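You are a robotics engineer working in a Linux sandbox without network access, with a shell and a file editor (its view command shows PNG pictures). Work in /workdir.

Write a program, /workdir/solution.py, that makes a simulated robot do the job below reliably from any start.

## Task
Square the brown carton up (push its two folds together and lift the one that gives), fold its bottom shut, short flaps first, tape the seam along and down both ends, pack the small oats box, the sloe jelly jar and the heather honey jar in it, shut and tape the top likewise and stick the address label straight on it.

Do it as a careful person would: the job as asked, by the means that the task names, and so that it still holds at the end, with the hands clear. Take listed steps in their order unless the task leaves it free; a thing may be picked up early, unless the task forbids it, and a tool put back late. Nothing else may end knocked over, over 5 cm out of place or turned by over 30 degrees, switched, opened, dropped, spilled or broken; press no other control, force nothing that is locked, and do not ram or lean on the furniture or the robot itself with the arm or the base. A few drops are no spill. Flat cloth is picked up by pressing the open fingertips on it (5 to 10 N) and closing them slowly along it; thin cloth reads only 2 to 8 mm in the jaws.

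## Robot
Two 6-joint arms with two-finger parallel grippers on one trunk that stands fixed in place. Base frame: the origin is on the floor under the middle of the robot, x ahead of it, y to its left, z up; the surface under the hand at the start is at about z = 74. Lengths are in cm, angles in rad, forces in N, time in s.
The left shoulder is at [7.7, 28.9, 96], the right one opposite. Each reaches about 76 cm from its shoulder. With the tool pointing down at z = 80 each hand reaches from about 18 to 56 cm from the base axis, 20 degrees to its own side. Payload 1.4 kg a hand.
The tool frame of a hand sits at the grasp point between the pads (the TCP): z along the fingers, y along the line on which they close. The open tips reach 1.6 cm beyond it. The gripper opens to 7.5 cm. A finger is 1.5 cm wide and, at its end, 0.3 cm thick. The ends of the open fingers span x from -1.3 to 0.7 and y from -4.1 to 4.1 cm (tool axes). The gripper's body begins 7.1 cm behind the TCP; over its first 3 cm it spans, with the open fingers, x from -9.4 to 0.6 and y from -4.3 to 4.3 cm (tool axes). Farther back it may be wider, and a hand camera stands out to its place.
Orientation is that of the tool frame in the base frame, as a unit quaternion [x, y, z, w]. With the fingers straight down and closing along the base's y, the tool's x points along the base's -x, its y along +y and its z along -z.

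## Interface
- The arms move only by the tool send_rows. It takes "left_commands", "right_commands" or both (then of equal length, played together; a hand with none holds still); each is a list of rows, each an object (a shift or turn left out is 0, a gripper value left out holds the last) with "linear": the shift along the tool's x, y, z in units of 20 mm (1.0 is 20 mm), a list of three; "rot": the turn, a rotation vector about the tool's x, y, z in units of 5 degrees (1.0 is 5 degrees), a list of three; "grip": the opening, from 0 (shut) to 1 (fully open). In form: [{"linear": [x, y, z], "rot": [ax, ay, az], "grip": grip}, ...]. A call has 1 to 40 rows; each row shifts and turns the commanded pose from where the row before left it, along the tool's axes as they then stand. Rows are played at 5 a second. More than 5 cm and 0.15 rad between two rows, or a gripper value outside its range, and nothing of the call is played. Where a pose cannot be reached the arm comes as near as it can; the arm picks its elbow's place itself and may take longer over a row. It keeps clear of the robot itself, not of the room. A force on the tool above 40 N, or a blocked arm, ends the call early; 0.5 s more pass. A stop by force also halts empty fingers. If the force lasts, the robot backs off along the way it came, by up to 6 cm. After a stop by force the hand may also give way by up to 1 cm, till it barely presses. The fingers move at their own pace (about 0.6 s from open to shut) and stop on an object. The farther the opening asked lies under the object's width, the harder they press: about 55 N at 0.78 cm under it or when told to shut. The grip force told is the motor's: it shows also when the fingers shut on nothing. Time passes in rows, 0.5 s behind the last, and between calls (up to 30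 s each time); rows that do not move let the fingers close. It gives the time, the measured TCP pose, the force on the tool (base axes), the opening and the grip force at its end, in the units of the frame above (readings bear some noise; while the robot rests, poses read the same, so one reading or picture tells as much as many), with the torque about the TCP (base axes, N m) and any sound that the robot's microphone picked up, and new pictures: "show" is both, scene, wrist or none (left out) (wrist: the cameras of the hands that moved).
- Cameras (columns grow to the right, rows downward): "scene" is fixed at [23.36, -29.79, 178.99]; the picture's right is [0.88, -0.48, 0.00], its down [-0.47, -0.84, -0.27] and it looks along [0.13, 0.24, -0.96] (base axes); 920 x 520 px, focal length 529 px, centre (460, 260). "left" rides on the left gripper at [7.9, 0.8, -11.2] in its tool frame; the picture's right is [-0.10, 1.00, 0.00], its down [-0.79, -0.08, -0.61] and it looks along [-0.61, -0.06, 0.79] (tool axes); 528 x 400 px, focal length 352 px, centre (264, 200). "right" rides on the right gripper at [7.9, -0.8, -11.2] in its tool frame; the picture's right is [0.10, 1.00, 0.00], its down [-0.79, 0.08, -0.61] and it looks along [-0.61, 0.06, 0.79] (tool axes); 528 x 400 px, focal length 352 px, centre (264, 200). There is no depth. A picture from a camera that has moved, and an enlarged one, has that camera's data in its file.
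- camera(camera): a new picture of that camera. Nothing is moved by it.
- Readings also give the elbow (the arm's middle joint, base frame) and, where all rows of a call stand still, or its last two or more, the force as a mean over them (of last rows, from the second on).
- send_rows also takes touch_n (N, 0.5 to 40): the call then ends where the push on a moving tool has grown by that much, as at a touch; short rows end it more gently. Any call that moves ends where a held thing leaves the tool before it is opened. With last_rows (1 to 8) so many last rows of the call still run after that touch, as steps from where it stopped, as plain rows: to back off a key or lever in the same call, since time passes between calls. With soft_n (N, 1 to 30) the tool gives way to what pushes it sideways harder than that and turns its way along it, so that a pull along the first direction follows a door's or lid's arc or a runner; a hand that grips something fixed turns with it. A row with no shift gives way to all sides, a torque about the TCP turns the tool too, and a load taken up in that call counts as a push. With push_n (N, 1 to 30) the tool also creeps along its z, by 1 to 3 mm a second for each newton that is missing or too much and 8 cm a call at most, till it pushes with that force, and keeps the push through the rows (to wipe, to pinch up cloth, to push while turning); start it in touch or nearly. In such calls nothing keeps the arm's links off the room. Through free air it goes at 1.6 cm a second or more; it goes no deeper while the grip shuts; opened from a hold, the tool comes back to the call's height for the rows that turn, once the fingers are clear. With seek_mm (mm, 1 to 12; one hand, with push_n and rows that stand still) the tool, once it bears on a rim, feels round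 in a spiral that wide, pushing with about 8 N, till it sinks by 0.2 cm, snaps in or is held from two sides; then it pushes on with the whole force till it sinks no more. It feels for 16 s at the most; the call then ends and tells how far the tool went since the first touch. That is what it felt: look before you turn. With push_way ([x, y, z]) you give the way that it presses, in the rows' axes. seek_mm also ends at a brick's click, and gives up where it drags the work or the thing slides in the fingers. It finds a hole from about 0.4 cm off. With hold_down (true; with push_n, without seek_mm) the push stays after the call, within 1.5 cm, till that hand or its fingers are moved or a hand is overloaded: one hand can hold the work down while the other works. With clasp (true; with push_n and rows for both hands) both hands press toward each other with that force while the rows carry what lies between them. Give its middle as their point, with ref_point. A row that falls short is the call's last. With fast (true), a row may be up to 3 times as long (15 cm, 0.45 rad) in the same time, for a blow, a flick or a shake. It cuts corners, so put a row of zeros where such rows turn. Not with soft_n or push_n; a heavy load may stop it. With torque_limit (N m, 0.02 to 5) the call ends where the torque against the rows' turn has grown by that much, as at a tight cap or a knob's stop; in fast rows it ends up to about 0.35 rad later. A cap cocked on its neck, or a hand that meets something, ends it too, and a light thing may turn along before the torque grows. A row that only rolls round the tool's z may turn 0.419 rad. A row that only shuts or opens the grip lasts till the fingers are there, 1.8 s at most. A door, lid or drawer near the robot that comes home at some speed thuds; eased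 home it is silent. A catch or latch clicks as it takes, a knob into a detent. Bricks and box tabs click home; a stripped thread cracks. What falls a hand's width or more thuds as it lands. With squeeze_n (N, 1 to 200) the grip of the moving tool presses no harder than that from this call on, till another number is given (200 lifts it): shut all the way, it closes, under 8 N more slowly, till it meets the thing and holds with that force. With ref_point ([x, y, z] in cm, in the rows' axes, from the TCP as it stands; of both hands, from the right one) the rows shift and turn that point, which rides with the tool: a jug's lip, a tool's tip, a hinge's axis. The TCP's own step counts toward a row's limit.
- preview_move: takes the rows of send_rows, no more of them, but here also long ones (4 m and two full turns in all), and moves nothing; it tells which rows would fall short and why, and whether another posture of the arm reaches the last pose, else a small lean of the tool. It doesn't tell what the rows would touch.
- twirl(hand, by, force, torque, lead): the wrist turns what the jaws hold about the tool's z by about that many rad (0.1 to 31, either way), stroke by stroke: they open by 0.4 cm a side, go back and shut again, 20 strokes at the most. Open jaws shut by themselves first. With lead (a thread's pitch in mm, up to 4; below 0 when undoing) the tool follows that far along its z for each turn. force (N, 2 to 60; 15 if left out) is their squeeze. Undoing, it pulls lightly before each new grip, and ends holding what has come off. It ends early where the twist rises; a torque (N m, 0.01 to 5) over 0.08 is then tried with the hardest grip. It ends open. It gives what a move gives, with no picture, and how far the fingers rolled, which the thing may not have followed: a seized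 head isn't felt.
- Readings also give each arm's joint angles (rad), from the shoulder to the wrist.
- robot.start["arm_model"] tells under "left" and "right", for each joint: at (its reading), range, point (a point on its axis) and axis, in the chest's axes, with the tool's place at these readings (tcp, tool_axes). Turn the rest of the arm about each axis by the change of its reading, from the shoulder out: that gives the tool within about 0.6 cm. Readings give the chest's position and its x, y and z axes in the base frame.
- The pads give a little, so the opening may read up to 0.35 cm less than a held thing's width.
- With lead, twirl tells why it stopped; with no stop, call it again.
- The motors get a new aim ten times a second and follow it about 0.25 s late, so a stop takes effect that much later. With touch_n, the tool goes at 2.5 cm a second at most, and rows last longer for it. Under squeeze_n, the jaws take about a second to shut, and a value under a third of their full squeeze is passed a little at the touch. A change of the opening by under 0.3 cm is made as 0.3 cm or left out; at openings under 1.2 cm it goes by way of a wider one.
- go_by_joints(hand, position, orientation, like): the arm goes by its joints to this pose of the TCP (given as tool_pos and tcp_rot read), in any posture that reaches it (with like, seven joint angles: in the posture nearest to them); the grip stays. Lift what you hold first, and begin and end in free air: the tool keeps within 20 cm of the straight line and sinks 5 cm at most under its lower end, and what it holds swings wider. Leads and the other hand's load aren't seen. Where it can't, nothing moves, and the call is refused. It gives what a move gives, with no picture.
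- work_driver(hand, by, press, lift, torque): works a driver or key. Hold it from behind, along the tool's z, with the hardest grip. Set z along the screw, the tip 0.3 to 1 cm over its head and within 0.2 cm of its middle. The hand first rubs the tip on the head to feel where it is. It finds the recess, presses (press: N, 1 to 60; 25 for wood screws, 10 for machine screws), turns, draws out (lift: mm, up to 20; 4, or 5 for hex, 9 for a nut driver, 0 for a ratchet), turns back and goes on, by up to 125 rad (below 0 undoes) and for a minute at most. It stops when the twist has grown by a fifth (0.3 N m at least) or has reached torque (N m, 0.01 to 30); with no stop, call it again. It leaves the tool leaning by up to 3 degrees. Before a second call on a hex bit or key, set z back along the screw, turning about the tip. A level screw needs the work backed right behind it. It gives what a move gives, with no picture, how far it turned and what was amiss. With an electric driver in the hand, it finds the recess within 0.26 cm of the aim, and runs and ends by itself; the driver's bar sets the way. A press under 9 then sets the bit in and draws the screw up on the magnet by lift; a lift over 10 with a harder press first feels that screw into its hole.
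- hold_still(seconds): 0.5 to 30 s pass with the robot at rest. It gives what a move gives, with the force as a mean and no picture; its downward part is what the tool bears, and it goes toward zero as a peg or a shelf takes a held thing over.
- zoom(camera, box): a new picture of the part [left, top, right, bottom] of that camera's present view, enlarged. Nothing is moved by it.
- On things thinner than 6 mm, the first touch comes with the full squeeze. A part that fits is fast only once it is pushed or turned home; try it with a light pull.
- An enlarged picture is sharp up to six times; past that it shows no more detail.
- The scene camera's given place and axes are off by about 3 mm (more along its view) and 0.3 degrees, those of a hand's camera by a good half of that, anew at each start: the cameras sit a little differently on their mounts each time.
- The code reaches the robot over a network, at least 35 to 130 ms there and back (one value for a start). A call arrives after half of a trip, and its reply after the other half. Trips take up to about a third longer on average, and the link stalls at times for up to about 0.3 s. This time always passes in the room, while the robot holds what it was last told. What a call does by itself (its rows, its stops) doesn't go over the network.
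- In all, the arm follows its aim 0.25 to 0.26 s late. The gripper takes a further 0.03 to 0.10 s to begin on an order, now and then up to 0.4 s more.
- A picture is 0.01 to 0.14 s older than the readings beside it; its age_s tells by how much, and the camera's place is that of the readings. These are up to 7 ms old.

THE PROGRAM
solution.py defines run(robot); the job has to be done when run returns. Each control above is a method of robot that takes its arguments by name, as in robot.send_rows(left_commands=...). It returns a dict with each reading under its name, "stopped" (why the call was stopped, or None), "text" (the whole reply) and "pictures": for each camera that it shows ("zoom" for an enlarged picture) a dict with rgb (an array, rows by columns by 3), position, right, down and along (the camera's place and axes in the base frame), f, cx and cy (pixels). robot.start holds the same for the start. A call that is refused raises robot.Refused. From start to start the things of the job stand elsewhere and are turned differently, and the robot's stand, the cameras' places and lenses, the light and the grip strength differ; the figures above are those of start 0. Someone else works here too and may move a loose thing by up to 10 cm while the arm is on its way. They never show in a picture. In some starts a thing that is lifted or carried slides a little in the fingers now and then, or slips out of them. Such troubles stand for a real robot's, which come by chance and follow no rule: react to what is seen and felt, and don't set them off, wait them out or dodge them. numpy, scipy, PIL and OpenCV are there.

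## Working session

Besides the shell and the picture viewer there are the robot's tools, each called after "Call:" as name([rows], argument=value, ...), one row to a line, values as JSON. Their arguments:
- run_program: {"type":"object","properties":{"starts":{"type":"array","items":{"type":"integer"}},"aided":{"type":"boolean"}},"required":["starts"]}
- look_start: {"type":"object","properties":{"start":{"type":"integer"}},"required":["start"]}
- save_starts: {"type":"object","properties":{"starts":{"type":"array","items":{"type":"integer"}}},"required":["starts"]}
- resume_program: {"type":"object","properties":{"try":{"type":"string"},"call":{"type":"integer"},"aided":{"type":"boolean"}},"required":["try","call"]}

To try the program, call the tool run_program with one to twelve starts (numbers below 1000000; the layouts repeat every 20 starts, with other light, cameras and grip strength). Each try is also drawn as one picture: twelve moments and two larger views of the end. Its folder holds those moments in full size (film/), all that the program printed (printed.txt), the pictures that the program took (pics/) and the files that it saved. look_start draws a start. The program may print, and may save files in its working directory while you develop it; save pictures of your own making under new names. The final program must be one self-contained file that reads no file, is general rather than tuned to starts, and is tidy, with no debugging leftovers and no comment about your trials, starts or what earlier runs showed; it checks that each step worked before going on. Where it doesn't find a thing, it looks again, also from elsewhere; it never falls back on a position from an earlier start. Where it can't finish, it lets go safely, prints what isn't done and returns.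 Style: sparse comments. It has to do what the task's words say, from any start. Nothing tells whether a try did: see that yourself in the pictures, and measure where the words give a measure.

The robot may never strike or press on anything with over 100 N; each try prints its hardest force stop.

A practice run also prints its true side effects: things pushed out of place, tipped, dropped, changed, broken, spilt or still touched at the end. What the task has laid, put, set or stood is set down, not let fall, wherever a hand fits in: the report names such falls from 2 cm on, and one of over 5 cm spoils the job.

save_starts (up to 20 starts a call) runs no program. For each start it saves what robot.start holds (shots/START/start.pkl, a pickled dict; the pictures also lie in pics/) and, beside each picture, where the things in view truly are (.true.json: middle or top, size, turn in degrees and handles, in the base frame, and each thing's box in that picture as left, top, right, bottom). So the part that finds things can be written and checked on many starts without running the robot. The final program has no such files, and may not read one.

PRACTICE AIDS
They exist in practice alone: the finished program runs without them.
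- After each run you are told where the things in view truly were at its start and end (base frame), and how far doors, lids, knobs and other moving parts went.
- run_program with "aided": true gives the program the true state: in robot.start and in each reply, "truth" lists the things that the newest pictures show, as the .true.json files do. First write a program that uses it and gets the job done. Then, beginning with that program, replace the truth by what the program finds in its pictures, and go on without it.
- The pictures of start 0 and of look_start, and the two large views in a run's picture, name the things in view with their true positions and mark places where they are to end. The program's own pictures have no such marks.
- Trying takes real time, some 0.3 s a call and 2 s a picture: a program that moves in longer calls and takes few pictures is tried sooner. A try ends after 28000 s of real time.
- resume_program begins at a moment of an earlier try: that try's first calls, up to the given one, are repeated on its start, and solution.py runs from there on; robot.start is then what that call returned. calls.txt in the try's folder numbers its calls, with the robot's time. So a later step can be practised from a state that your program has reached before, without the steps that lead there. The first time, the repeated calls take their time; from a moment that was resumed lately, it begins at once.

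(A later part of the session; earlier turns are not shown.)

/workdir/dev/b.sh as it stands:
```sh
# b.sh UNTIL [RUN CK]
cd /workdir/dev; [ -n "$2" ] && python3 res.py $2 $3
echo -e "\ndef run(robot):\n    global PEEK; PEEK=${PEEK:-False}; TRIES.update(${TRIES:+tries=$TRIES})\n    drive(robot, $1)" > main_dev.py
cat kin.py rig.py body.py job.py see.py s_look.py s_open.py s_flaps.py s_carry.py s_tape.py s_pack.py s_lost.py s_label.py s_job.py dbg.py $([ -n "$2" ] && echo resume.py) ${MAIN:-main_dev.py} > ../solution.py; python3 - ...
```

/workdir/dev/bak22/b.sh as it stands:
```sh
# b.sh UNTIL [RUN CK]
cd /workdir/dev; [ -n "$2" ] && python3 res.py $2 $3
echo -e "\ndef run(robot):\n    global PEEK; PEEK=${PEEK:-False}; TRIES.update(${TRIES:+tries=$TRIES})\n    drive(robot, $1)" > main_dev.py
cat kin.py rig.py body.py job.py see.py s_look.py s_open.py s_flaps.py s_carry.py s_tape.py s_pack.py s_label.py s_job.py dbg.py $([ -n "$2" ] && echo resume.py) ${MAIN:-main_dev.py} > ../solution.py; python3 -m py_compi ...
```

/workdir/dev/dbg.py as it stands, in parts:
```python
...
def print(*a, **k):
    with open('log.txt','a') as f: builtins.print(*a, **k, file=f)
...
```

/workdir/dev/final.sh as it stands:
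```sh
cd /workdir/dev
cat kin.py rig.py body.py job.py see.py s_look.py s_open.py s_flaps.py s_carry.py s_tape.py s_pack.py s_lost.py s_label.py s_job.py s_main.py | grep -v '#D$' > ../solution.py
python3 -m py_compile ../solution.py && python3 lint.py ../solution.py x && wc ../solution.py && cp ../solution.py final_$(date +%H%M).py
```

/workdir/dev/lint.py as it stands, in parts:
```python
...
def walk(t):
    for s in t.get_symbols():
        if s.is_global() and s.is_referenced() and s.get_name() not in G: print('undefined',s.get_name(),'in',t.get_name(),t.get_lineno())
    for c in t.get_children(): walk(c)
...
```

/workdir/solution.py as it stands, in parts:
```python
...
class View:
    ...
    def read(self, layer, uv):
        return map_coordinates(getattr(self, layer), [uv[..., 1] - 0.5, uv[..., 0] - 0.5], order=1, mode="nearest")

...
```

```bash
cd /workdir/dev && cat > tidy.py <<'EOF'
import ast,re,sys
path=sys.argv[1]; src=open(path).read(); lines=src.split('\n'); spots=set()
for f in ast.walk(ast.parse(src)):
    if isinstance(f,ast.FunctionDef):
        loads={n.id for n in ast.walk(f) if isinstance(n,ast.Name) and isinstance(n.ctx,ast.Load)}|{x for g in ast.walk(f) if isinstance(g,(ast.Global,ast.Nonlocal)) for x in g.names}
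        for n in ast.walk(f):
            if isinstance(n,ast.Name) and isinstance(n.ctx,ast.Store) and n.id not in loads and n.id!='_': spots.add((n.lineno,n.col_offset,n.end_col_offset))
for l,a,b in sorted(spots,reverse=True):
    lines[l-1]=lines[l-1][:a]+'_'+lines[l-1][b:]
for l in sorted({s[0] for s in spots}): print(l,lines[l-1].strip()[:150])
src='\n'.join(lines)
src=re.sub(r'\n{4,}','\n\n\n',src)
src=re.sub(r'\n\n\n(    )',r'\n\n\1',src)
open(path,'w').write(src)
EOF
sed -i 's|^python3 -m py_compile|python3 tidy.py ../solution.py > tidy.log; python3 -m py_compile|' final.sh && ./final.sh; cat tidy.log; grep -n 'def push_open' -A32 s_open.py | cut -c1-200
```

```text
never used: ['__dict__', 'filled', 'gold', 'packet', 'run', 'scarlet']
  2490  17677 133689 ../solution.py
959 carton, share, _ = max((track(views, start, **{**spreads, "loose": 3.0}) for start in starts), key=lambda f: f[1])
994 finer, _, share = fit([own], lambda x: lay(x, parts), x, (1, 1, 0.1), layer, (1.2, 0.7, 0.4))
1018 x, _, _ = fit(views, lambda x: lay(x, LOOKS["flat"][1]), np.r_[flat, np.zeros(18)], np.r_[1, 1, 0.1, SKEW_SPREAD, SKEW_SPREAD],
1192 _, (_, way) = pick("right", variants, self.around(), enough=4, opening=OPENING)
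1203 A, _, e, n = folds(self.carton)
1240 _, (_, _, (reach, scoop, lift)) = raising_hand(before, goal, self.around())
1301 _, (_, (*way, start)) = pick(hand, variants, blocks + carton.blocks(name), other=other)
1393 _, (_, _, way) = max((flaring_hand(carton, "right", "back", along, -25, self.around(), other) for along in (5, 7.5)), key=lambda plan: plan[0] - plan[
1407 _, holds = shearing_hands(self.carton, spot, self.around())
1423 _, (_, (T,)) = pick(hand, variants, self.around() + carton.blocks(name, name + " flap"), opening=4.5, other=other)
1477 _, (_, _, back) = back_hand(carton, fixed, deep)
1478 _, (_, front) = front_hand(carton, fixed, np.vstack([balls("right", T, 4 if deep else 3) for T in back[1:]]))
1524 _, (_, (shut,)) = pick("left", variants, self.around(), opening=5.0, other=self.cloud("right"))
1604 _, spin, hold = self.grasp(hand, name, before, holds, self.around(name) + self.carton.blocks())
1836 _, ways, after, squeeze = max(plans, key=lambda plan: plan[0])
2087 _, base, hold, self.due = self.remedy(name, hand, rest, x)
140:    def push_open(self, notch):
141-        """On each hand one fingertip rests on the table, which sets the other one's corner at the height of the notch in its fold.
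142-        Both push, and the right one lifts."""
143-        A, C, e, n = folds(self.carton)
144-        _, L, R = opening_hands(self.carton, self.around(), self.edge)
145-        gauge = lambda T, height: height / abs(T[2, 1]) - 0.65
146-        self.approach(left=backed(L, 0, 5), right=backed(R, 0, 5), grips={"left": gauge(L, 0.35), "right": gauge(R, notch)}, squeeze_n=200)
147-        self.move(left=[backed(L, 0, 0.8), pushing("left", backed(L, 0, -0.3), -4 * Z)], right=[backed(R, 0, 0.8), pushing("right", backed(R, 0, -0.3), -4 * Z)], speed=4)
148-        along = lambda hand: apply(self.at(hand), TIP) @ e
149-        span = lambda: along("right") - along("left")
150-        L, R = (pose(way * e + (self.at(h)[2, 3] - T[2, 3]) * Z) @ T for h, T, way in (("left", L, 1.5), ("right", R, -2.2)))
151-        show(self, 'table')  #D
152-        for force in (3, 7):
153-            self.move(left=pushing("left", L, force * e - (3 + force) * Z), right=pushing("right", R, -force * e - 4 * Z), speed=5)
154-            L, R = (pose((along(h) - apply(T, TIP) @ e) * e) @ T for h, T in (("left", L), ("right", R)))
155-            print('   touch', round(span(), 1), apply(self.at('right'), TIP), apply(self.at('left'), TIP))  #D
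156-        before, low = span(), self.at("right")[2, 3]
157-
158-        def press(steps, moves=None):
159-            line = lambda a: unit(2 * LONG * e + 2 * SHORT * (e * math.cos(rad(a)) + Z * math.sin(rad(a))))
160-            steps = list(zip(steps, moves or [np.eye(4)] * len(steps)))
161-            self.move(left=[pushing("left", D @ L, D[:3, :3] @ (F * e - (F - 1 if F < 5 else 4 + 0.6 * F) * Z)) for (a, F), D in steps], speed=7,
162-                      right=[pushing("right", D @ swung(R, e, a), -F * D[:3, :3] @ line(a)) for (a, F), D in steps])
163-            print('   open', round(before - span(), 1), apply(self.at('right'), TIP), apply(self.at('left'), TIP))  #D
164-        press([(0, 11), (4, 16), (10, 21), (18, 21), (28, 16), (42, 11)])
165-        tube, moved = lying(apply(L, TIP) + (LONG + 0.5) * e + ((A - apply(L, TIP)) @ n) * n, azimuth(e), rad(42)), np.eye(4)
166-        rise = self.at("right")[2, 3] - low
167-        if rise > 4.5 and before - span() < 8.8:
168-            press([(55, 8), (68, 5.5), (90, 4), (108, 3)])
169-            goal = self.raising_spot(tube, {"left": [L, backed(L, 3, 3)], "right": [swung(R, e, 108)]})
170-            moves = [blend(laid(tube), laid(goal), s) @ inv(laid(tube)) for s in np.linspace(0, 1, 6)]
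171-            if goal is not tube:
172-                press([(105, 3.2)] * 6, moves)
```

```bash
cd /workdir/dev && ./b.sh 20
```

```text
built
```

Call:
run_program(starts=[212,214,216,205,210,208,215,219,200,201,202,203], aided=true)

```text
start 212: the program ran to its end; ended at 314 s after 209 calls; force stops 0; side effects: parcel back bottom is still touched; picture: runs/162_start212/film.png
truly, at the start (base frame, cm): brown carton middle [49.4, -14.4, 74.2], turned -58.0 degrees; small oats box middle [70.7, 4.4, 75.8], turned -80.0 degrees; brown carton inside top [45.6, -16.7, 81.8], turned -58.0 degrees; sloe jelly jar middle [41.1, 7.0, 77.1], turned 58.0 degrees; heather honey jar middle [41.6, 19.0, 77.1], turned 121.0 degrees; address label middle [55.5, 17.2, 81.5], turned -78.0 degrees; brown carton left bottom flap middle [40.4, -15.9, 74.8], turned to 0.0 degrees (shut 90.0, open 0.0); brown carton front bottom flap middle [41.9, -19.0, 74.2], turned to 0.0 degrees (shut 90.0, open 0.0); brown carton left wall middle [47.6, -11.4, 74.8], turned to 2.0 degrees (shut 90.0, open 0.0); brown carton left top flap middle [54.8, -6.9, 74.8], turned to 0.0 degrees (shut 90.0, open 0.0); brown carton back bottom flap middle [49.8, -31.8, 75.1], turned to 0.0 degrees (shut 90.0, open 0.0); brown carton front top flap middle [57.0, -9.7, 74.2], turned to 0.0 degrees (shut 90.0, open 0.0); brown carton back wall middle [57.3, -27.1, 75.1], turned to 178.0 degrees (shut 90.0, open 0.0); brown carton back top flap middle [64.9, -22.4, 75.1], turned to 0.0 degrees (shut 90.0, open 0.0)
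truly, at the end (base frame, cm): brown carton middle [35.5, -13.7, 86.6], turned -76.0 degrees; small oats box middle [48.0, 29.3, 75.8], turned 40.0 degrees; brown carton inside top [43.0, -11.9, 91.1], turned -76.0 degrees; address label middle [55.5, 17.2, 81.5], turned -78.0 degrees; brown carton back bottom flap middle [50.3, -12.7, 95.5], turned to 8.7 degrees (shut 90.0, open 0.0); brown carton left bottom flap middle [40.6, -2.2, 95.1], turned to 0.1 degrees (shut 90.0, open 0.0); brown carton back wall middle [50.8, -12.5, 86.6], turned to 99.7 degrees (shut 90.0, open 0.0); brown carton right bottom flap middle [45.8, -24.0, 95.1], turned to -0.0 degrees (shut 90.0, open 0.0); brown carton front bottom flap middle [35.6, -13.6, 95.5], turned to 1.1 degrees (shut 90.0, open 0.0); brown carton right wall middle [45.8, -24.0, 86.6], turned to 80.3 degrees (shut 90.0, open 0.0); brown carton left wall middle [40.6, -2.2, 86.6], turned to 80.3 degrees (shut 90.0, open 0.0); brown carton back top flap middle [50.8, -12.5, 77.8], turned to 1.2 degrees (shut 90.0, open 0.0); brown carton right top flap middle [45.8, -24.0, 78.2], turned to 0.0 degrees (shut 90.0, open 0.0); brown carton left top flap middle [40.6, -2.2, 78.2], turned to 0.4 degrees (shut 90.0, open 0.0); brown carton front top flap middle [35.5, -13.7, 77.8], turned to 0.4 degrees (shut 90.0, open 0.0); label feeder middle [58.0, 17.8, 77.7], turned -78.0 degrees
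truly, parts that move: brown carton left bottom flap turns from 90 (shut) to 0 (open) degrees: 0 at the start, 0 to 0.1 on the way, 0.1 at the end; brown carton front bottom flap turns from 90 (shut) to 0 (open) degrees: 0 at the start, 0 to 1.3 on the way, 1.1 at the end; brown carton left wall turns from 90 (shut) to 0 (open) degrees: 2 at the start, 2 to 130.3 on the way, 80.3 at the end; brown carton left top flap turns from 90 (shut) to 0 (open) degrees: 0 at the start, 0 to 0.4 on the way, 0.4 at the end; brown carton back bottom flap turns from 90 (shut) to 0 (open) degrees: 0 at the start, -6.4 to 8.7 on the way, 8.7 at the end; brown carton front top flap turns from 90 (shut) to 0 (open) degrees: 0 at the start, 0 to 0.4 on the way, 0.4 at the end; brown carton back wall turns from 90 (shut) to 0 (open) degrees: 178 at the start, 49.7 to 178 on the way, 99.7 at the end; brown carton back top flap turns from 90 (shut) to 0 (open) degrees: 0 at the start, 0 to 1.2 on the way, 1.2 at the end
CRASH 3 Traceback (most recent call last):
  File "solution.py", line 2694, in drive
    job.attempt(*steps[k][1:], **TRIES)
    ~~~~~~~~~~~^^^^^^^^^^^^^^^^^^^^^^^^
  File "solution.py", line 2346, in attempt
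    if step(*given):
       ~~~~^^^^^^^^
  File "solution.py", line 2399, in raise_tube
    self.stand_up(standing(self.bench, FACING, STILTS, before.angle))
    ~~~~~~~~~~~~~^^^^^^^^^^^^^^^^^^^^^^^^^^^^^^^^^^^^^^^^^^^^^^^^^^^^
  File "solution.py", line 1274, in stand_up
    self.let_go("right", opening=5)
    ~~~~~~~~~~~^^^^^^^^^^^^^^^^^^^^
TypeError: Retriever.let_go() got an unexpected keyword argument 'opening'

start 214: the program ran to its end; ended at 171 s after 127 calls; force stops 0; side effects: parcel back bottom is still touched; picture: runs/162_start214/film.png
truly, at the start (base frame, cm): brown carton middle [51.8, -15.5, 74.2], turned -90.0 degrees; small oats box middle [58.0, 0.4, 75.8], turned -177.0 degrees; brown carton inside top [47.3, -15.5, 81.8], turned -90.0 degrees; sloe jelly jar middle [53.6, 17.6, 77.1], turned 177.0 degrees; heather honey jar middle [46.6, 7.9, 77.1], turned -158.0 degrees; address label middle [62.8, 13.0, 81.5], turned -90.0 degrees; brown carton left bottom flap middle [43.3, -12.0, 74.8], turned to 0.0 degrees (shut 90.0, open 0.0); brown carton front bottom flap middle [42.9, -15.5, 74.2], turned to 0.0 degrees (shut 90.0, open 0.0); brown carton back bottom flap middle [42.9, -30.5, 75.1], turned to 0.0 degrees (shut 90.0, open 0.0); brown carton left wall middle [51.8, -12.0, 74.8], turned to 2.0 degrees (shut 90.0, open 0.0); brown carton back wall middle [51.8, -30.5, 75.1], turned to 178.0 degrees (shut 90.0, open 0.0); brown carton left top flap middle [60.3, -12.0, 74.8], turned to 0.0 degrees (shut 90.0, open 0.0); brown carton front top flap middle [60.7, -15.5, 74.2], turned to 0.0 degrees (shut 90.0, open 0.0); label feeder middle [65.4, 13.0, 77.7], turned -90.0 degrees; brown carton back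 top flap middle [60.7, -30.5, 75.1], turned to 0.0 degrees (shut 90.0, open 0.0)
truly, at the end (base frame, cm): brown carton middle [36.0, -12.4, 86.6], turned -77.0 degrees; small oats box middle [49.1, 29.5, 75.8], turned 162.0 degrees; brown carton inside top [43.4, -10.8, 91.2], turned -77.0 degrees; sloe jelly jar middle [46.6, 19.5, 77.1], turned 173.0 degrees; heather honey jar middle [38.7, 26.9, 77.1], turned -128.0 degrees; address label middle [62.8, 13.0, 81.5], turned -90.0 degrees; brown carton back bottom flap middle [50.5, -15.1, 95.7], turned to 7.8 degrees (shut 90.0, open 0.0); brown carton back wall middle [51.2, -14.9, 86.9], turned to 112.8 degrees (shut 90.0, open 0.0); brown carton right bottom flap middle [45.8, -24.7, 95.2], turned to -0.6 degrees (shut 90.0, open 0.0); brown carton right wall middle [46.0, -24.6, 86.7], turned to 67.2 degrees (shut 90.0, open 0.0); brown carton front bottom flap middle [35.9, -12.4, 95.5], turned to 0.5 degrees (shut 90.0, open 0.0); brown carton left bottom flap middle [41.1, -2.8, 95.2], turned to 0.0 degrees (shut 90.0, open 0.0); brown carton left wall middle [41.2, -2.8, 86.8], turned to 67.2 degrees (shut 90.0, open 0.0); brown carton back top flap middle [51.3, -14.9, 78.0], turned to 0.0 degrees (shut 90.0, open 0.0); brown carton right top flap middle [46.1, -24.5, 78.3], turned to 0.7 degrees (shut 90.0, open 0.0); brown carton front top flap middle [36.2, -12.4, 77.8], turned to 1.4 degrees (shut 90.0, open 0.0)
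truly, parts that move: brown carton left bottom flap turns from 90 (shut) to 0 (open) degrees: 0 at the start, 0 to 0 on the way, 0 at the end; brown carton front bottom flap turns from 90 (shut) to 0 (open) degrees: 0 at the start, 0 to 0.5 on the way, 0.5 at the end; brown carton back bottom flap turns from 90 (shut) to 0 (open) degrees: 0 at the start, -9.3 to 7.8 on the way, 7.8 at the end; brown carton left wall turns from 90 (shut) to 0 (open) degrees: 2 at the start, 2 to 126.2 on the way, 67.2 at the end; brown carton back wall turns from 90 (shut) to 0 (open) degrees: 178 at the start, 53.8 to 178 on the way, 112.8 at the end; brown carton left top flap turns from 90 (shut) to 0 (open) degrees: 0 at the start, 0 to 1 on the way, 1 at the end; brown carton front top flap turns from 90 (shut) to 0 (open) degrees: 0 at the start, 0 to 2.4 on the way, 1.4 at the end; brown carton back top flap turns from 90 (shut) to 0 (open) degrees: 0 at the start, 0 to 0 on the way, 0 at the end
CRASH 3 Traceback (most recent call last):
  File "solution.py", line 2694, in drive
    job.attempt(*steps[k][1:], **TRIES)
    ~~~~~~~~~~~^^^^^^^^^^^^^^^^^^^^^^^^
  File "solution.py", line 2346, in attempt
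    if step(*given):
       ~~~~^^^^^^^^
  File "solution.py", line 2399, in raise_tube
    self.stand_up(standing(self.bench, FACING, STILTS, before.angle))
    ~~~~~~~~~~~~~^^^^^^^^^^^^^^^^^^^^^^^^^^^^^^^^^^^^^^^^^^^^^^^^^^^^
  File "solution.py", line 1274, in stand_up
    self.let_go("right", opening=5)
    ~~~~~~~~~~~^^^^^^^^^^^^^^^^^^^^
TypeError: Retriever.let_go() got an unexpected keyword argument 'opening'

start 216: the program ran to its end; ended at 227 s after 139 calls; force stops 0; side effects: parcel back bottom is still touched; picture: runs/162_start216/film.png
truly, at the start (base frame, cm): brown carton middle [49.9, -21.6, 74.2], turned -79.0 degrees; small oats box middle [58.2, -1.9, 75.8], turned 45.0 degrees; brown carton inside top [45.5, -22.4, 81.8], turned -79.0 degrees; sloe jelly jar middle [40.9, 16.3, 77.1], turned -86.0 degrees; heather honey jar middle [48.8, 9.4, 77.1], turned 41.0 degrees; address label middle [60.5, 15.1, 81.5], turned -83.0 degrees; brown carton left bottom flap middle [40.9, -19.8, 74.8], turned to 0.0 degrees (shut 90.0, open 0.0); brown carton front bottom flap middle [41.2, -23.3, 74.2], turned to 0.0 degrees (shut 90.0, open 0.0); brown carton left wall middle [49.2, -18.1, 74.8], turned to 2.0 degrees (shut 90.0, open 0.0); brown carton back bottom flap middle [44.1, -38.0, 75.1], turned to 0.0 degrees (shut 90.0, open 0.0); brown carton back wall middle [52.8, -36.3, 75.1], turned to 178.0 degrees (shut 90.0, open 0.0); brown carton left top flap middle [57.5, -16.5, 74.8], turned to 0.0 degrees (shut 90.0, open 0.0); brown carton front top flap middle [58.6, -19.9, 74.2], turned to 0.0 degrees (shut 90.0, open 0.0); brown carton back top flap middle [61.5, -34.6, 75.1], turned to 0.0 degrees (shut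 90.0, open 0.0)
truly, at the end (base frame, cm): brown carton middle [36.0, -12.6, 86.6], turned -77.0 degrees; brown carton inside top [43.5, -10.9, 91.1], turned -77.0 degrees; sloe jelly jar middle [39.4, 19.1, 77.1], turned -91.0 degrees; heather honey jar middle [49.2, 21.6, 77.1], turned 126.0 degrees; address label middle [60.5, 15.1, 81.5], turned -83.0 degrees; brown carton back bottom flap middle [50.5, -15.8, 95.5], turned to 8.5 degrees (shut 90.0, open 0.0); brown carton right bottom flap middle [45.8, -25.1, 95.1], turned to -1.1 degrees (shut 90.0, open 0.0); brown carton back wall middle [51.0, -15.7, 86.6], turned to 114.9 degrees (shut 90.0, open 0.0); brown carton right wall middle [45.9, -25.1, 86.6], turned to 65.1 degrees (shut 90.0, open 0.0); brown carton front bottom flap middle [36.0, -12.6, 95.5], turned to 0.2 degrees (shut 90.0, open 0.0); brown carton left bottom flap middle [41.2, -3.2, 95.1], turned to 0.0 degrees (shut 90.0, open 0.0); brown carton back top flap middle [51.0, -15.7, 77.8], turned to 0.2 degrees (shut 90.0, open 0.0); brown carton left wall middle [41.2, -3.2, 86.6], turned to 65.1 degrees (shut 90.0, open 0.0); brown carton right top flap middle [45.9, -25.0, 78.2], turned to 0.6 degrees (shut 90.0, open 0.0); brown carton front top flap middle [36.1, -12.5, 77.8], turned to 1.0 degrees (shut 90.0, open 0.0); brown carton left top flap middle [41.2, -3.1, 78.2], turned to -1.1 degrees (shut 90.0, open 0.0)
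truly, parts that move: brown carton left bottom flap turns from 90 (shut) to 0 (open) degrees: 0 at the start, 0 to 0 on the way, 0 at the end; brown carton front bottom flap turns from 90 (shut) to 0 (open) degrees: 0 at the start, 0 to 0.2 on the way, 0.2 at the end; brown carton left wall turns from 90 (shut) to 0 (open) degrees: 2 at the start, 2 to 125.6 on the way, 65.1 at the end; brown carton back bottom flap turns from 90 (shut) to 0 (open) degrees: 0 at the start, -8.5 to 8.5 on the way, 8.5 at the end; brown carton back wall turns from 90 (shut) to 0 (open) degrees: 178 at the start, 54.4 to 178 on the way, 114.9 at the end; brown carton left top flap turns from 90 (shut) to 0 (open) degrees: 0 at the start, -1.1 to 0 on the way, -1.1 at the end; brown carton front top flap turns from 90 (shut) to 0 (open) degrees: 0 at the start, 0 to 2.4 on the way, 1 at the end; brown carton back top flap turns from 90 (shut) to 0 (open) degrees: 0 at the start, 0 to 0.2 on the way, 0.2 at the end
CRASH 3 Traceback (most recent call last):
  File "solution.py", line 2694, in drive
    job.attempt(*steps[k][1:], **TRIES)
    ~~~~~~~~~~~^^^^^^^^^^^^^^^^^^^^^^^^
  File "solution.py", line 2346, in attempt
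    if step(*given):
       ~~~~^^^^^^^^
  File "solution.py", line 2399, in raise_tube
    self.stand_up(standing(self.bench, FACING, STILTS, before.angle))
    ~~~~~~~~~~~~~^^^^^^^^^^^^^^^^^^^^^^^^^^^^^^^^^^^^^^^^^^^^^^^^^^^^
  File "solution.py", line 1274, in stand_up
    self.let_go("right", opening=5)
    ~~~~~~~~~~~^^^^^^^^^^^^^^^^^^^^
TypeError: Retriever.let_go() got an unexpected keyword argument 'opening'

start 205: the program ran to its end; ended at 174 s after 113 calls; force stops 0; side effects: parcel back bottom is still touched; parcel right bottom is still touched; picture: runs/162_start205/film.png
truly, at the start (base frame, cm): small oats box middle [33.4, -0.5, 75.8], turned -38.0 degrees; brown carton inside top [21.8, -30.1, 81.8], turned -81.0 degrees; sloe jelly jar middle [21.3, 6.8, 77.1], turned -121.0 degrees; heather honey jar middle [33.5, 17.6, 77.1], turned -169.0 degrees; address label middle [51.1, 2.1, 81.5], turned -78.0 degrees; brown carton left wall middle [25.7, -25.9, 74.8], turned to 2.0 degrees (shut 90.0, open 0.0); brown carton left top flap middle [34.1, -24.5, 74.8], turned to 0.0 degrees (shut 90.0, open 0.0); brown carton front top flap middle [35.0, -27.9, 74.2], turned to 0.0 degrees (shut 90.0, open 0.0); brown carton left bottom flap middle [17.3, -27.2, 74.8], turned to 0.0 degrees (shut 90.0, open 0.0); brown carton front bottom flap middle [17.5, -30.8, 74.2], turned to 0.0 degrees (shut 90.0, open 0.0); brown carton back wall middle [28.7, -44.1, 75.1], turned to 178.0 degrees (shut 90.0, open 0.0); brown carton back top flap middle [37.5, -42.7, 75.1], turned to 0.0 degrees (shut 90.0, open 0.0); brown carton back bottom flap middle [19.9, -45.6, 75.1], turned to 0.0 degrees (shut 90.0, open 0.0); brown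 carton right wall middle [29.3, -47.6, 74.4], turned to 2.0 degrees (shut 90.0, open 0.0); brown carton right top flap middle [37.6, -46.2, 74.4], turned to -0.0 degrees (shut 90.0, open 0.0); brown carton right bottom flap middle [20.9, -49.0, 74.4], turned to -0.0 degrees (shut 90.0, open 0.0)
truly, at the end (base frame, cm): brown carton middle [29.8, -12.8, 87.1], turned -79.0 degrees; small oats box middle [42.6, 21.9, 75.8], turned -2.0 degrees; brown carton inside top [37.0, -11.7, 92.2], turned -79.0 degrees; sloe jelly jar middle [27.6, 9.2, 77.1], turned -161.0 degrees; heather honey jar middle [33.5, 17.6, 77.1], turned -169.0 degrees; address label middle [51.1, 2.1, 81.5], turned -78.0 degrees; brown carton back bottom flap middle [42.6, -20.2, 96.5], turned to 3.4 degrees (shut 90.0, open 0.0); brown carton right bottom flap middle [38.0, -27.8, 95.2], turned to -0.8 degrees (shut 90.0, open 0.0); brown carton back wall middle [43.5, -19.5, 87.7], turned to 128.2 degrees (shut 90.0, open 0.0); brown carton right wall middle [38.7, -27.1, 86.7], turned to 51.8 degrees (shut 90.0, open 0.0); brown carton front bottom flap middle [29.1, -13.5, 95.9], turned to 0.0 degrees (shut 90.0, open 0.0); brown carton left bottom flap middle [33.9, -5.9, 96.5], turned to 1.1 degrees (shut 90.0, open 0.0); brown carton left wall middle [34.6, -5.2, 88.0], turned to 51.8 degrees (shut 90.0, open 0.0); brown carton back top flap middle [44.2, -18.9, 78.9], turned to 0.6 degrees (shut 90.0, open 0.0); brown carton right top flap middle [39.4, -26.4, 78.3], turned to 0.5 degrees (shut 90.0, open 0.0); brown carton left top flap middle [35.3, -4.5, 79.6], turned to -1.5 degrees (shut 90.0, open 0.0)
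truly, parts that move: brown carton left wall turns from 90 (shut) to 0 (open) degrees: 2 at the start, 2 to 91.3 on the way, 51.8 at the end; brown carton left top flap turns from 90 (shut) to 0 (open) degrees: 0 at the start, -1.5 to 0 on the way, -1.5 at the end; brown carton front top flap turns from 90 (shut) to 0 (open) degrees: 0 at the start, 0 to 1.9 on the way, 1.5 at the end; brown carton left bottom flap turns from 90 (shut) to 0 (open) degrees: 0 at the start, 0 to 5.2 on the way, 1.1 at the end; brown carton front bottom flap turns from 90 (shut) to 0 (open) degrees: 0 at the start, 0 to 0 on the way, 0 at the end; brown carton back wall turns from 90 (shut) to 0 (open) degrees: 178 at the start, 88.7 to 178 on the way, 128.2 at the end; brown carton back top flap turns from 90 (shut) to 0 (open) degrees: 0 at the start, 0 to 0.6 on the way, 0.6 at the end; brown carton back bottom flap turns from 90 (shut) to 0 (open) degrees: 0 at the start, -8.7 to 3.4 on the way, 3.4 at the end
CRASH 3 Traceback (most recent call last):
  File "solution.py", line 2694, in drive
    job.attempt(*steps[k][1:], **TRIES)
    ~~~~~~~~~~~^^^^^^^^^^^^^^^^^^^^^^^^
  File "solution.py", line 2346, in attempt
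    if step(*given):
       ~~~~^^^^^^^^
  File "solution.py", line 2399, in raise_tube
    self.stand_up(standing(self.bench, FACING, STILTS, before.angle))
    ~~~~~~~~~~~~~^^^^^^^^^^^^^^^^^^^^^^^^^^^^^^^^^^^^^^^^^^^^^^^^^^^^
  File "solution.py", line 1274, in stand_up
    self.let_go("right", opening=5)
    ~~~~~~~~~~~^^^^^^^^^^^^^^^^^^^^
TypeError: Retriever.let_go() got an unexpected keyword argument 'opening'

start 210: the program ran to its end; ended at 253 s after 165 calls; force stops 0; side effects: parcel back bottom is still touched; parcel right bottom is still touched; picture: runs/162_start210/film.png
truly, at the start (base frame, cm): brown carton middle [37.7, -29.7, 74.2], turned -116.0 degrees; small oats box middle [37.0, 12.7, 75.8], turned 154.0 degrees; brown carton inside top [33.7, -27.7, 81.8], turned -116.0 degrees; sloe jelly jar middle [26.6, -3.3, 77.1], turned -102.0 degrees; heather honey jar middle [25.5, 7.6, 77.1], turned -49.0 degrees; address label middle [51.8, -4.0, 81.5], turned -71.0 degrees; brown carton left bottom flap middle [31.6, -22.8, 74.8], turned to 0.0 degrees (shut 90.0, open 0.0); brown carton front bottom flap middle [29.7, -25.8, 74.2], turned to 0.0 degrees (shut 90.0, open 0.0); brown carton left wall middle [39.2, -26.5, 74.8], turned to 2.0 degrees (shut 90.0, open 0.0); brown carton back bottom flap middle [23.2, -39.3, 75.1], turned to 0.0 degrees (shut 90.0, open 0.0); brown carton back wall middle [31.1, -43.2, 75.1], turned to 178.0 degrees (shut 90.0, open 0.0); brown carton left top flap middle [46.9, -30.2, 74.8], turned to 0.0 degrees (shut 90.0, open 0.0); brown carton front top flap middle [45.7, -33.6, 74.2], turned to 0.0 degrees (shut 90.0, open 0.0); brown carton right bottom flap middle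 [22.0, -42.6, 74.4], turned to -0.0 degrees (shut 90.0, open 0.0); brown carton right wall middle [29.6, -46.3, 74.4], turned to 2.0 degrees (shut 90.0, open 0.0); brown carton back top flap middle [39.1, -47.0, 75.1], turned to 0.0 degrees (shut 90.0, open 0.0)
truly, at the end (base frame, cm): brown carton middle [26.7, -14.7, 87.0], turned -79.0 degrees; small oats box middle [37.0, 12.7, 75.8], turned 154.0 degrees; brown carton inside top [33.9, -13.6, 92.1], turned -79.0 degrees; sloe jelly jar middle [44.3, 22.2, 77.1], turned -63.0 degrees; heather honey jar middle [34.4, 24.6, 77.1], turned -24.0 degrees; address label middle [54.0, -0.9, 81.5], turned -62.0 degrees; brown carton back bottom flap middle [40.8, -18.2, 96.7], turned to 4.6 degrees (shut 90.0, open 0.0); brown carton right bottom flap middle [35.7, -27.8, 95.2], turned to -0.8 degrees (shut 90.0, open 0.0); brown carton back wall middle [41.8, -17.5, 87.9], turned to 111.9 degrees (shut 90.0, open 0.0); brown carton left bottom flap middle [31.5, -5.9, 96.6], turned to 1.4 degrees (shut 90.0, open 0.0); brown carton right wall middle [36.3, -27.1, 86.8], turned to 68.1 degrees (shut 90.0, open 0.0); brown carton front bottom flap middle [26.1, -15.4, 95.9], turned to 0.2 degrees (shut 90.0, open 0.0); brown carton back top flap middle [42.4, -16.8, 79.1], turned to 0.3 degrees (shut 90.0, open 0.0); brown carton left wall middle [32.2, -5.2, 88.2], turned to 68.1 degrees (shut 90.0, open 0.0); brown carton right top flap middle [37.0, -26.4, 78.4], turned to 0.7 degrees (shut 90.0, open 0.0); brown carton front top flap middle [28.0, -13.9, 78.3], turned to 10.0 degrees (shut 90.0, open 0.0)
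truly, parts that move: brown carton left bottom flap turns from 90 (shut) to 0 (open) degrees: 0 at the start, 0 to 1.5 on the way, 1.4 at the end; brown carton front bottom flap turns from 90 (shut) to 0 (open) degrees: 0 at the start, -0.6 to 0.2 on the way, 0.2 at the end; brown carton left wall turns from 90 (shut) to 0 (open) degrees: 2 at the start, 2 to 123.7 on the way, 68.1 at the end; brown carton back bottom flap turns from 90 (shut) to 0 (open) degrees: 0 at the start, -9.8 to 4.6 on the way, 4.6 at the end; brown carton back wall turns from 90 (shut) to 0 (open) degrees: 178 at the start, 56.3 to 178 on the way, 111.9 at the end; brown carton left top flap turns from 90 (shut) to 0 (open) degrees: 0 at the start, -1.1 to 0.8 on the way, -1 at the end; brown carton front top flap turns from 90 (shut) to 0 (open) degrees: 0 at the start, -0.6 to 10 on the way, 10 at the end; brown carton right bottom flap turns from 90 (shut) to 0 (open) degrees: -0 at the start, -0.8 to 0.4 on the way, -0.8 at the end
CRASH 3 Traceback (most recent call last):
  File "solution.py", line 2694, in drive
    job.attempt(*steps[k][1:], **TRIES)
    ~~~~~~~~~~~^^^^^^^^^^^^^^^^^^^^^^^^
  File "solution.py", line 2346, in attempt
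    if step(*given):
       ~~~~^^^^^^^^
  File "solution.py", line 2399, in raise_tube
    self.stand_up(standing(self.bench, FACING, STILTS, before.angle))
    ~~~~~~~~~~~~~^^^^^^^^^^^^^^^^^^^^^^^^^^^^^^^^^^^^^^^^^^^^^^^^^^^^
  File "solution.py", line 1274, in stand_up
    self.let_go("right", opening=5)
    ~~~~~~~~~~~^^^^^^^^^^^^^^^^^^^^
TypeError: Retriever.let_go() got an unexpected keyword argument 'opening'

start 208: the program ran to its end; ended at 181 s after 127 calls; force stops 0; side effects: parcel back bottom is still touched; picture: runs/162_start208/film.png
truly, at the start (base frame, cm): brown carton middle [42.9, -22.2, 74.2], turned -76.0 degrees; small oats box middle [49.9, -3.3, 75.8], turned 52.0 degrees; brown carton inside top [38.6, -23.3, 81.8], turned -76.0 degrees; sloe jelly jar middle [31.3, 8.4, 77.1], turned -130.0 degrees; heather honey jar middle [43.7, 8.4, 77.1], turned -165.0 degrees; address label middle [59.7, 12.2, 81.5], turned -55.0 degrees; brown carton left bottom flap middle [33.8, -20.9, 74.8], turned to 0.0 degrees (shut 90.0, open 0.0); brown carton front bottom flap middle [34.3, -24.4, 74.2], turned to 0.0 degrees (shut 90.0, open 0.0); brown carton left wall middle [42.0, -18.8, 74.8], turned to 2.0 degrees (shut 90.0, open 0.0); brown carton back bottom flap middle [38.0, -38.9, 75.1], turned to 0.0 degrees (shut 90.0, open 0.0); brown carton left top flap middle [50.2, -16.7, 74.8], turned to 0.0 degrees (shut 90.0, open 0.0); brown carton front top flap middle [51.5, -20.0, 74.2], turned to 0.0 degrees (shut 90.0, open 0.0); brown carton back wall middle [46.6, -36.7, 75.1], turned to 178.0 degrees (shut 90.0, open 0.0); brown carton back top flap middle [55.2, -34.5, 75.1], turned to 0.0 degrees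 (shut 90.0, open 0.0)
truly, at the end (base frame, cm): brown carton middle [31.9, -12.3, 86.6], turned -77.0 degrees; small oats box middle [43.3, 24.4, 75.8], turned -160.0 degrees; brown carton inside top [39.4, -10.6, 91.1], turned -77.0 degrees; sloe jelly jar middle [33.4, 19.6, 77.1], turned -105.0 degrees; heather honey jar middle [43.4, 14.8, 77.1], turned -155.0 degrees; address label middle [59.7, 12.2, 81.5], turned -55.0 degrees; brown carton back bottom flap middle [46.6, -12.0, 95.5], turned to 10.3 degrees (shut 90.0, open 0.0); brown carton back wall middle [47.3, -11.8, 86.6], turned to 101.4 degrees (shut 90.0, open 0.0); brown carton right bottom flap middle [42.0, -23.0, 95.1], turned to -0.0 degrees (shut 90.0, open 0.0); brown carton front bottom flap middle [31.9, -12.3, 95.5], turned to 0.1 degrees (shut 90.0, open 0.0); brown carton right wall middle [42.1, -23.0, 86.7], turned to 78.6 degrees (shut 90.0, open 0.0); brown carton left bottom flap middle [37.1, -1.2, 95.1], turned to 0.0 degrees (shut 90.0, open 0.0); brown carton left wall middle [37.1, -1.2, 86.6], turned to 78.6 degrees (shut 90.0, open 0.0); brown carton back top flap middle [47.2, -11.8, 77.8], turned to 1.0 degrees (shut 90.0, open 0.0); brown carton right top flap middle [42.0, -23.0, 78.2], turned to 0.0 degrees (shut 90.0, open 0.0); brown carton front top flap middle [32.0, -12.3, 77.8], turned to 1.5 degrees (shut 90.0, open 0.0)
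truly, parts that move: brown carton left bottom flap turns from 90 (shut) to 0 (open) degrees: 0 at the start, 0 to 0 on the way, 0 at the end; brown carton front bottom flap turns from 90 (shut) to 0 (open) degrees: 0 at the start, 0 to 0.1 on the way, 0.1 at the end; brown carton left wall turns from 90 (shut) to 0 (open) degrees: 2 at the start, 2 to 127.5 on the way, 78.6 at the end; brown carton back bottom flap turns from 90 (shut) to 0 (open) degrees: 0 at the start, -7.6 to 10.3 on the way, 10.3 at the end; brown carton left top flap turns from 90 (shut) to 0 (open) degrees: 0 at the start, 0 to 2 on the way, 0.5 at the end; brown carton front top flap turns from 90 (shut) to 0 (open) degrees: 0 at the start, 0 to 2.8 on the way, 1.5 at the end; brown carton back wall turns from 90 (shut) to 0 (open) degrees: 178 at the start, 52.5 to 178 on the way, 101.4 at the end; brown carton back top flap turns from 90 (shut) to 0 (open) degrees: 0 at the start, 0 to 1 on the way, 1 at the end
CRASH 3 Traceback (most recent call last):
  File "solution.py", line 2694, in drive
    job.attempt(*steps[k][1:], **TRIES)
    ~~~~~~~~~~~^^^^^^^^^^^^^^^^^^^^^^^^
  File "solution.py", line 2346, in attempt
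    if step(*given):
       ~~~~^^^^^^^^
  File "solution.py", line 2399, in raise_tube
    self.stand_up(standing(self.bench, FACING, STILTS, before.angle))
    ~~~~~~~~~~~~~^^^^^^^^^^^^^^^^^^^^^^^^^^^^^^^^^^^^^^^^^^^^^^^^^^^^
  File "solution.py", line 1274, in stand_up
    self.let_go("right", opening=5)
    ~~~~~~~~~~~^^^^^^^^^^^^^^^^^^^^
TypeError: Retriever.let_go() got an unexpected keyword argument 'opening'

start 215: the program ran to its end; ended at 213 s after 147 calls; force stops 0; side effects: parcel back bottom is still touched; picture: runs/162_start215/film.png
truly, at the start (base frame, cm): brown carton middle [51.4, -25.5, 74.2], turned -74.0 degrees; small oats box middle [51.7, 10.7, 75.8], turned -113.0 degrees; brown carton inside top [47.1, -26.7, 81.8], turned -74.0 degrees; sloe jelly jar middle [37.0, -4.3, 77.1], turned -154.0 degrees; heather honey jar middle [55.6, -8.4, 77.1], turned -164.0 degrees; address label middle [66.3, 4.3, 81.5], turned -84.0 degrees; brown carton left bottom flap middle [42.3, -24.4, 74.8], turned to 0.0 degrees (shut 90.0, open 0.0); brown carton front bottom flap middle [42.9, -27.9, 74.2], turned to 0.0 degrees (shut 90.0, open 0.0); brown carton left wall middle [50.5, -22.2, 74.8], turned to 2.0 degrees (shut 90.0, open 0.0); brown carton back bottom flap middle [46.9, -42.4, 75.1], turned to 0.0 degrees (shut 90.0, open 0.0); brown carton left top flap middle [58.7, -19.9, 74.8], turned to 0.0 degrees (shut 90.0, open 0.0); brown carton front top flap middle [60.0, -23.2, 74.2], turned to 0.0 degrees (shut 90.0, open 0.0); brown carton back wall middle [55.5, -40.0, 75.1], turned to 178.0 degrees (shut 90.0, open 0.0); brown carton back top flap middle [64.0, -37.6, 75.1], turned to 0.0 degrees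 (shut 90.0, open 0.0)
truly, at the end (base frame, cm): brown carton middle [31.9, -12.6, 86.7], turned -76.0 degrees; small oats box middle [51.7, 10.7, 75.8], turned -113.0 degrees; brown carton inside top [39.2, -10.9, 91.4], turned -76.0 degrees; sloe jelly jar middle [33.2, 22.0, 77.1], turned -84.0 degrees; heather honey jar middle [42.9, 17.1, 77.1], turned -135.0 degrees; address label middle [66.3, 4.3, 81.5], turned -84.0 degrees; brown carton back bottom flap middle [45.6, -17.5, 96.0], turned to 8.4 degrees (shut 90.0, open 0.0); brown carton right bottom flap middle [41.3, -26.1, 95.3], turned to -2.0 degrees (shut 90.0, open 0.0); brown carton back wall middle [46.5, -17.3, 87.2], turned to 122.1 degrees (shut 90.0, open 0.0); brown carton right wall middle [41.7, -25.8, 86.9], turned to 57.9 degrees (shut 90.0, open 0.0); brown carton front bottom flap middle [31.6, -12.8, 95.6], turned to 0.3 degrees (shut 90.0, open 0.0); brown carton left bottom flap middle [36.3, -4.2, 95.5], turned to 0.0 degrees (shut 90.0, open 0.0); brown carton back top flap middle [46.8, -17.2, 78.3], turned to 0.0 degrees (shut 90.0, open 0.0); brown carton left wall middle [36.7, -4.1, 87.0], turned to 57.9 degrees (shut 90.0, open 0.0); brown carton right top flap middle [42.0, -25.7, 78.4], turned to 0.7 degrees (shut 90.0, open 0.0); brown carton front top flap middle [32.5, -12.5, 77.8], turned to 3.6 degrees (shut 90.0, open 0.0)
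truly, parts that move: brown carton left bottom flap turns from 90 (shut) to 0 (open) degrees: 0 at the start, 0 to 0 on the way, 0 at the end; brown carton front bottom flap turns from 90 (shut) to 0 (open) degrees: 0 at the start, 0 to 0.3 on the way, 0.3 at the end; brown carton left wall turns from 90 (shut) to 0 (open) degrees: 2 at the start, 2 to 128.5 on the way, 57.9 at the end; brown carton back bottom flap turns from 90 (shut) to 0 (open) degrees: 0 at the start, -9.5 to 8.4 on the way, 8.4 at the end; brown carton left top flap turns from 90 (shut) to 0 (open) degrees: 0 at the start, 0 to 1.4 on the way, 1.4 at the end; brown carton front top flap turns from 90 (shut) to 0 (open) degrees: 0 at the start, 0 to 3.6 on the way, 3.6 at the end; brown carton back wall turns from 90 (shut) to 0 (open) degrees: 178 at the start, 51.5 to 178 on the way, 122.1 at the end; brown carton back top flap turns from 90 (shut) to 0 (open) degrees: 0 at the start, 0 to 0 on the way, 0 at the end
CRASH 3 Traceback (most recent call last):
  File "solution.py", line 2694, in drive
    job.attempt(*steps[k][1:], **TRIES)
    ~~~~~~~~~~~^^^^^^^^^^^^^^^^^^^^^^^^
  File "solution.py", line 2346, in attempt
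    if step(*given):
       ~~~~^^^^^^^^
  File "solution.py", line 2399, in raise_tube
    self.stand_up(standing(self.bench, FACING, STILTS, before.angle))
    ~~~~~~~~~~~~~^^^^^^^^^^^^^^^^^^^^^^^^^^^^^^^^^^^^^^^^^^^^^^^^^^^^
  File "solution.py", line 1274, in stand_up
    self.let_go("right", opening=5)
    ~~~~~~~~~~~^^^^^^^^^^^^^^^^^^^^
TypeError: Retriever.let_go() got an unexpected keyword argument 'opening'

start 219: the program ran to its end; ended at 223 s after 150 calls; force stops 0; side effects: parcel back bottom is still touched; picture: runs/162_start219/film.png
truly, at the start (base frame, cm): small oats box middle [54.9, -5.8, 75.8], turned -6.0 degrees; brown carton inside top [48.7, -24.1, 81.8], turned -88.0 degrees; sloe jelly jar middle [33.0, 0.1, 77.1], turned -14.0 degrees; heather honey jar middle [39.1, 9.5, 77.1], turned -95.0 degrees; address label middle [57.8, 8.0, 81.5], turned -90.0 degrees; brown carton left bottom flap middle [44.5, -20.8, 74.8], turned to 0.0 degrees (shut 90.0, open 0.0); brown carton front bottom flap middle [44.2, -24.3, 74.2], turned to 0.0 degrees (shut 90.0, open 0.0); brown carton back bottom flap middle [44.8, -39.3, 75.1], turned to 0.0 degrees (shut 90.0, open 0.0); brown carton left wall middle [53.0, -20.4, 74.8], turned to 2.0 degrees (shut 90.0, open 0.0); brown carton back wall middle [53.7, -38.9, 75.1], turned to 178.0 degrees (shut 90.0, open 0.0); brown carton left top flap middle [61.5, -20.1, 74.8], turned to 0.0 degrees (shut 90.0, open 0.0); brown carton front top flap middle [62.0, -23.6, 74.2], turned to 0.0 degrees (shut 90.0, open 0.0); brown carton back top flap middle [62.6, -38.6, 75.1], turned to 0.0 degrees (shut 90.0, open 0.0)
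truly, at the end (base frame, cm): brown carton middle [32.0, -12.1, 86.8], turned -77.0 degrees; small oats box middle [46.4, 17.4, 75.8], turned -79.0 degrees; brown carton inside top [39.4, -10.4, 91.4], turned -77.0 degrees; sloe jelly jar middle [33.8, 27.5, 77.1], turned 46.0 degrees; heather honey jar middle [35.8, 17.6, 77.1], turned -70.0 degrees; address label middle [57.8, 8.0, 81.5], turned -90.0 degrees; brown carton back bottom flap middle [46.6, -12.2, 96.1], turned to 8.0 degrees (shut 90.0, open 0.0); brown carton back wall middle [47.4, -12.1, 87.2], turned to 103.4 degrees (shut 90.0, open 0.0); brown carton right bottom flap middle [41.9, -23.0, 95.6], turned to -0.0 degrees (shut 90.0, open 0.0); brown carton right wall middle [42.2, -23.0, 87.1], turned to 76.6 degrees (shut 90.0, open 0.0); brown carton front bottom flap middle [31.8, -12.1, 95.7], turned to 0.1 degrees (shut 90.0, open 0.0); brown carton left bottom flap middle [37.0, -1.2, 95.4], turned to 0.0 degrees (shut 90.0, open 0.0); brown carton left wall middle [37.2, -1.2, 86.9], turned to 76.6 degrees (shut 90.0, open 0.0); brown carton back top flap middle [47.6, -12.2, 78.4], turned to 0.0 degrees (shut 90.0, open 0.0); brown carton right top flap middle [42.4, -23.1, 78.7], turned to 0.0 degrees (shut 90.0, open 0.0); brown carton left top flap middle [37.5, -1.3, 78.4], turned to 0.0 degrees (shut 90.0, open 0.0)
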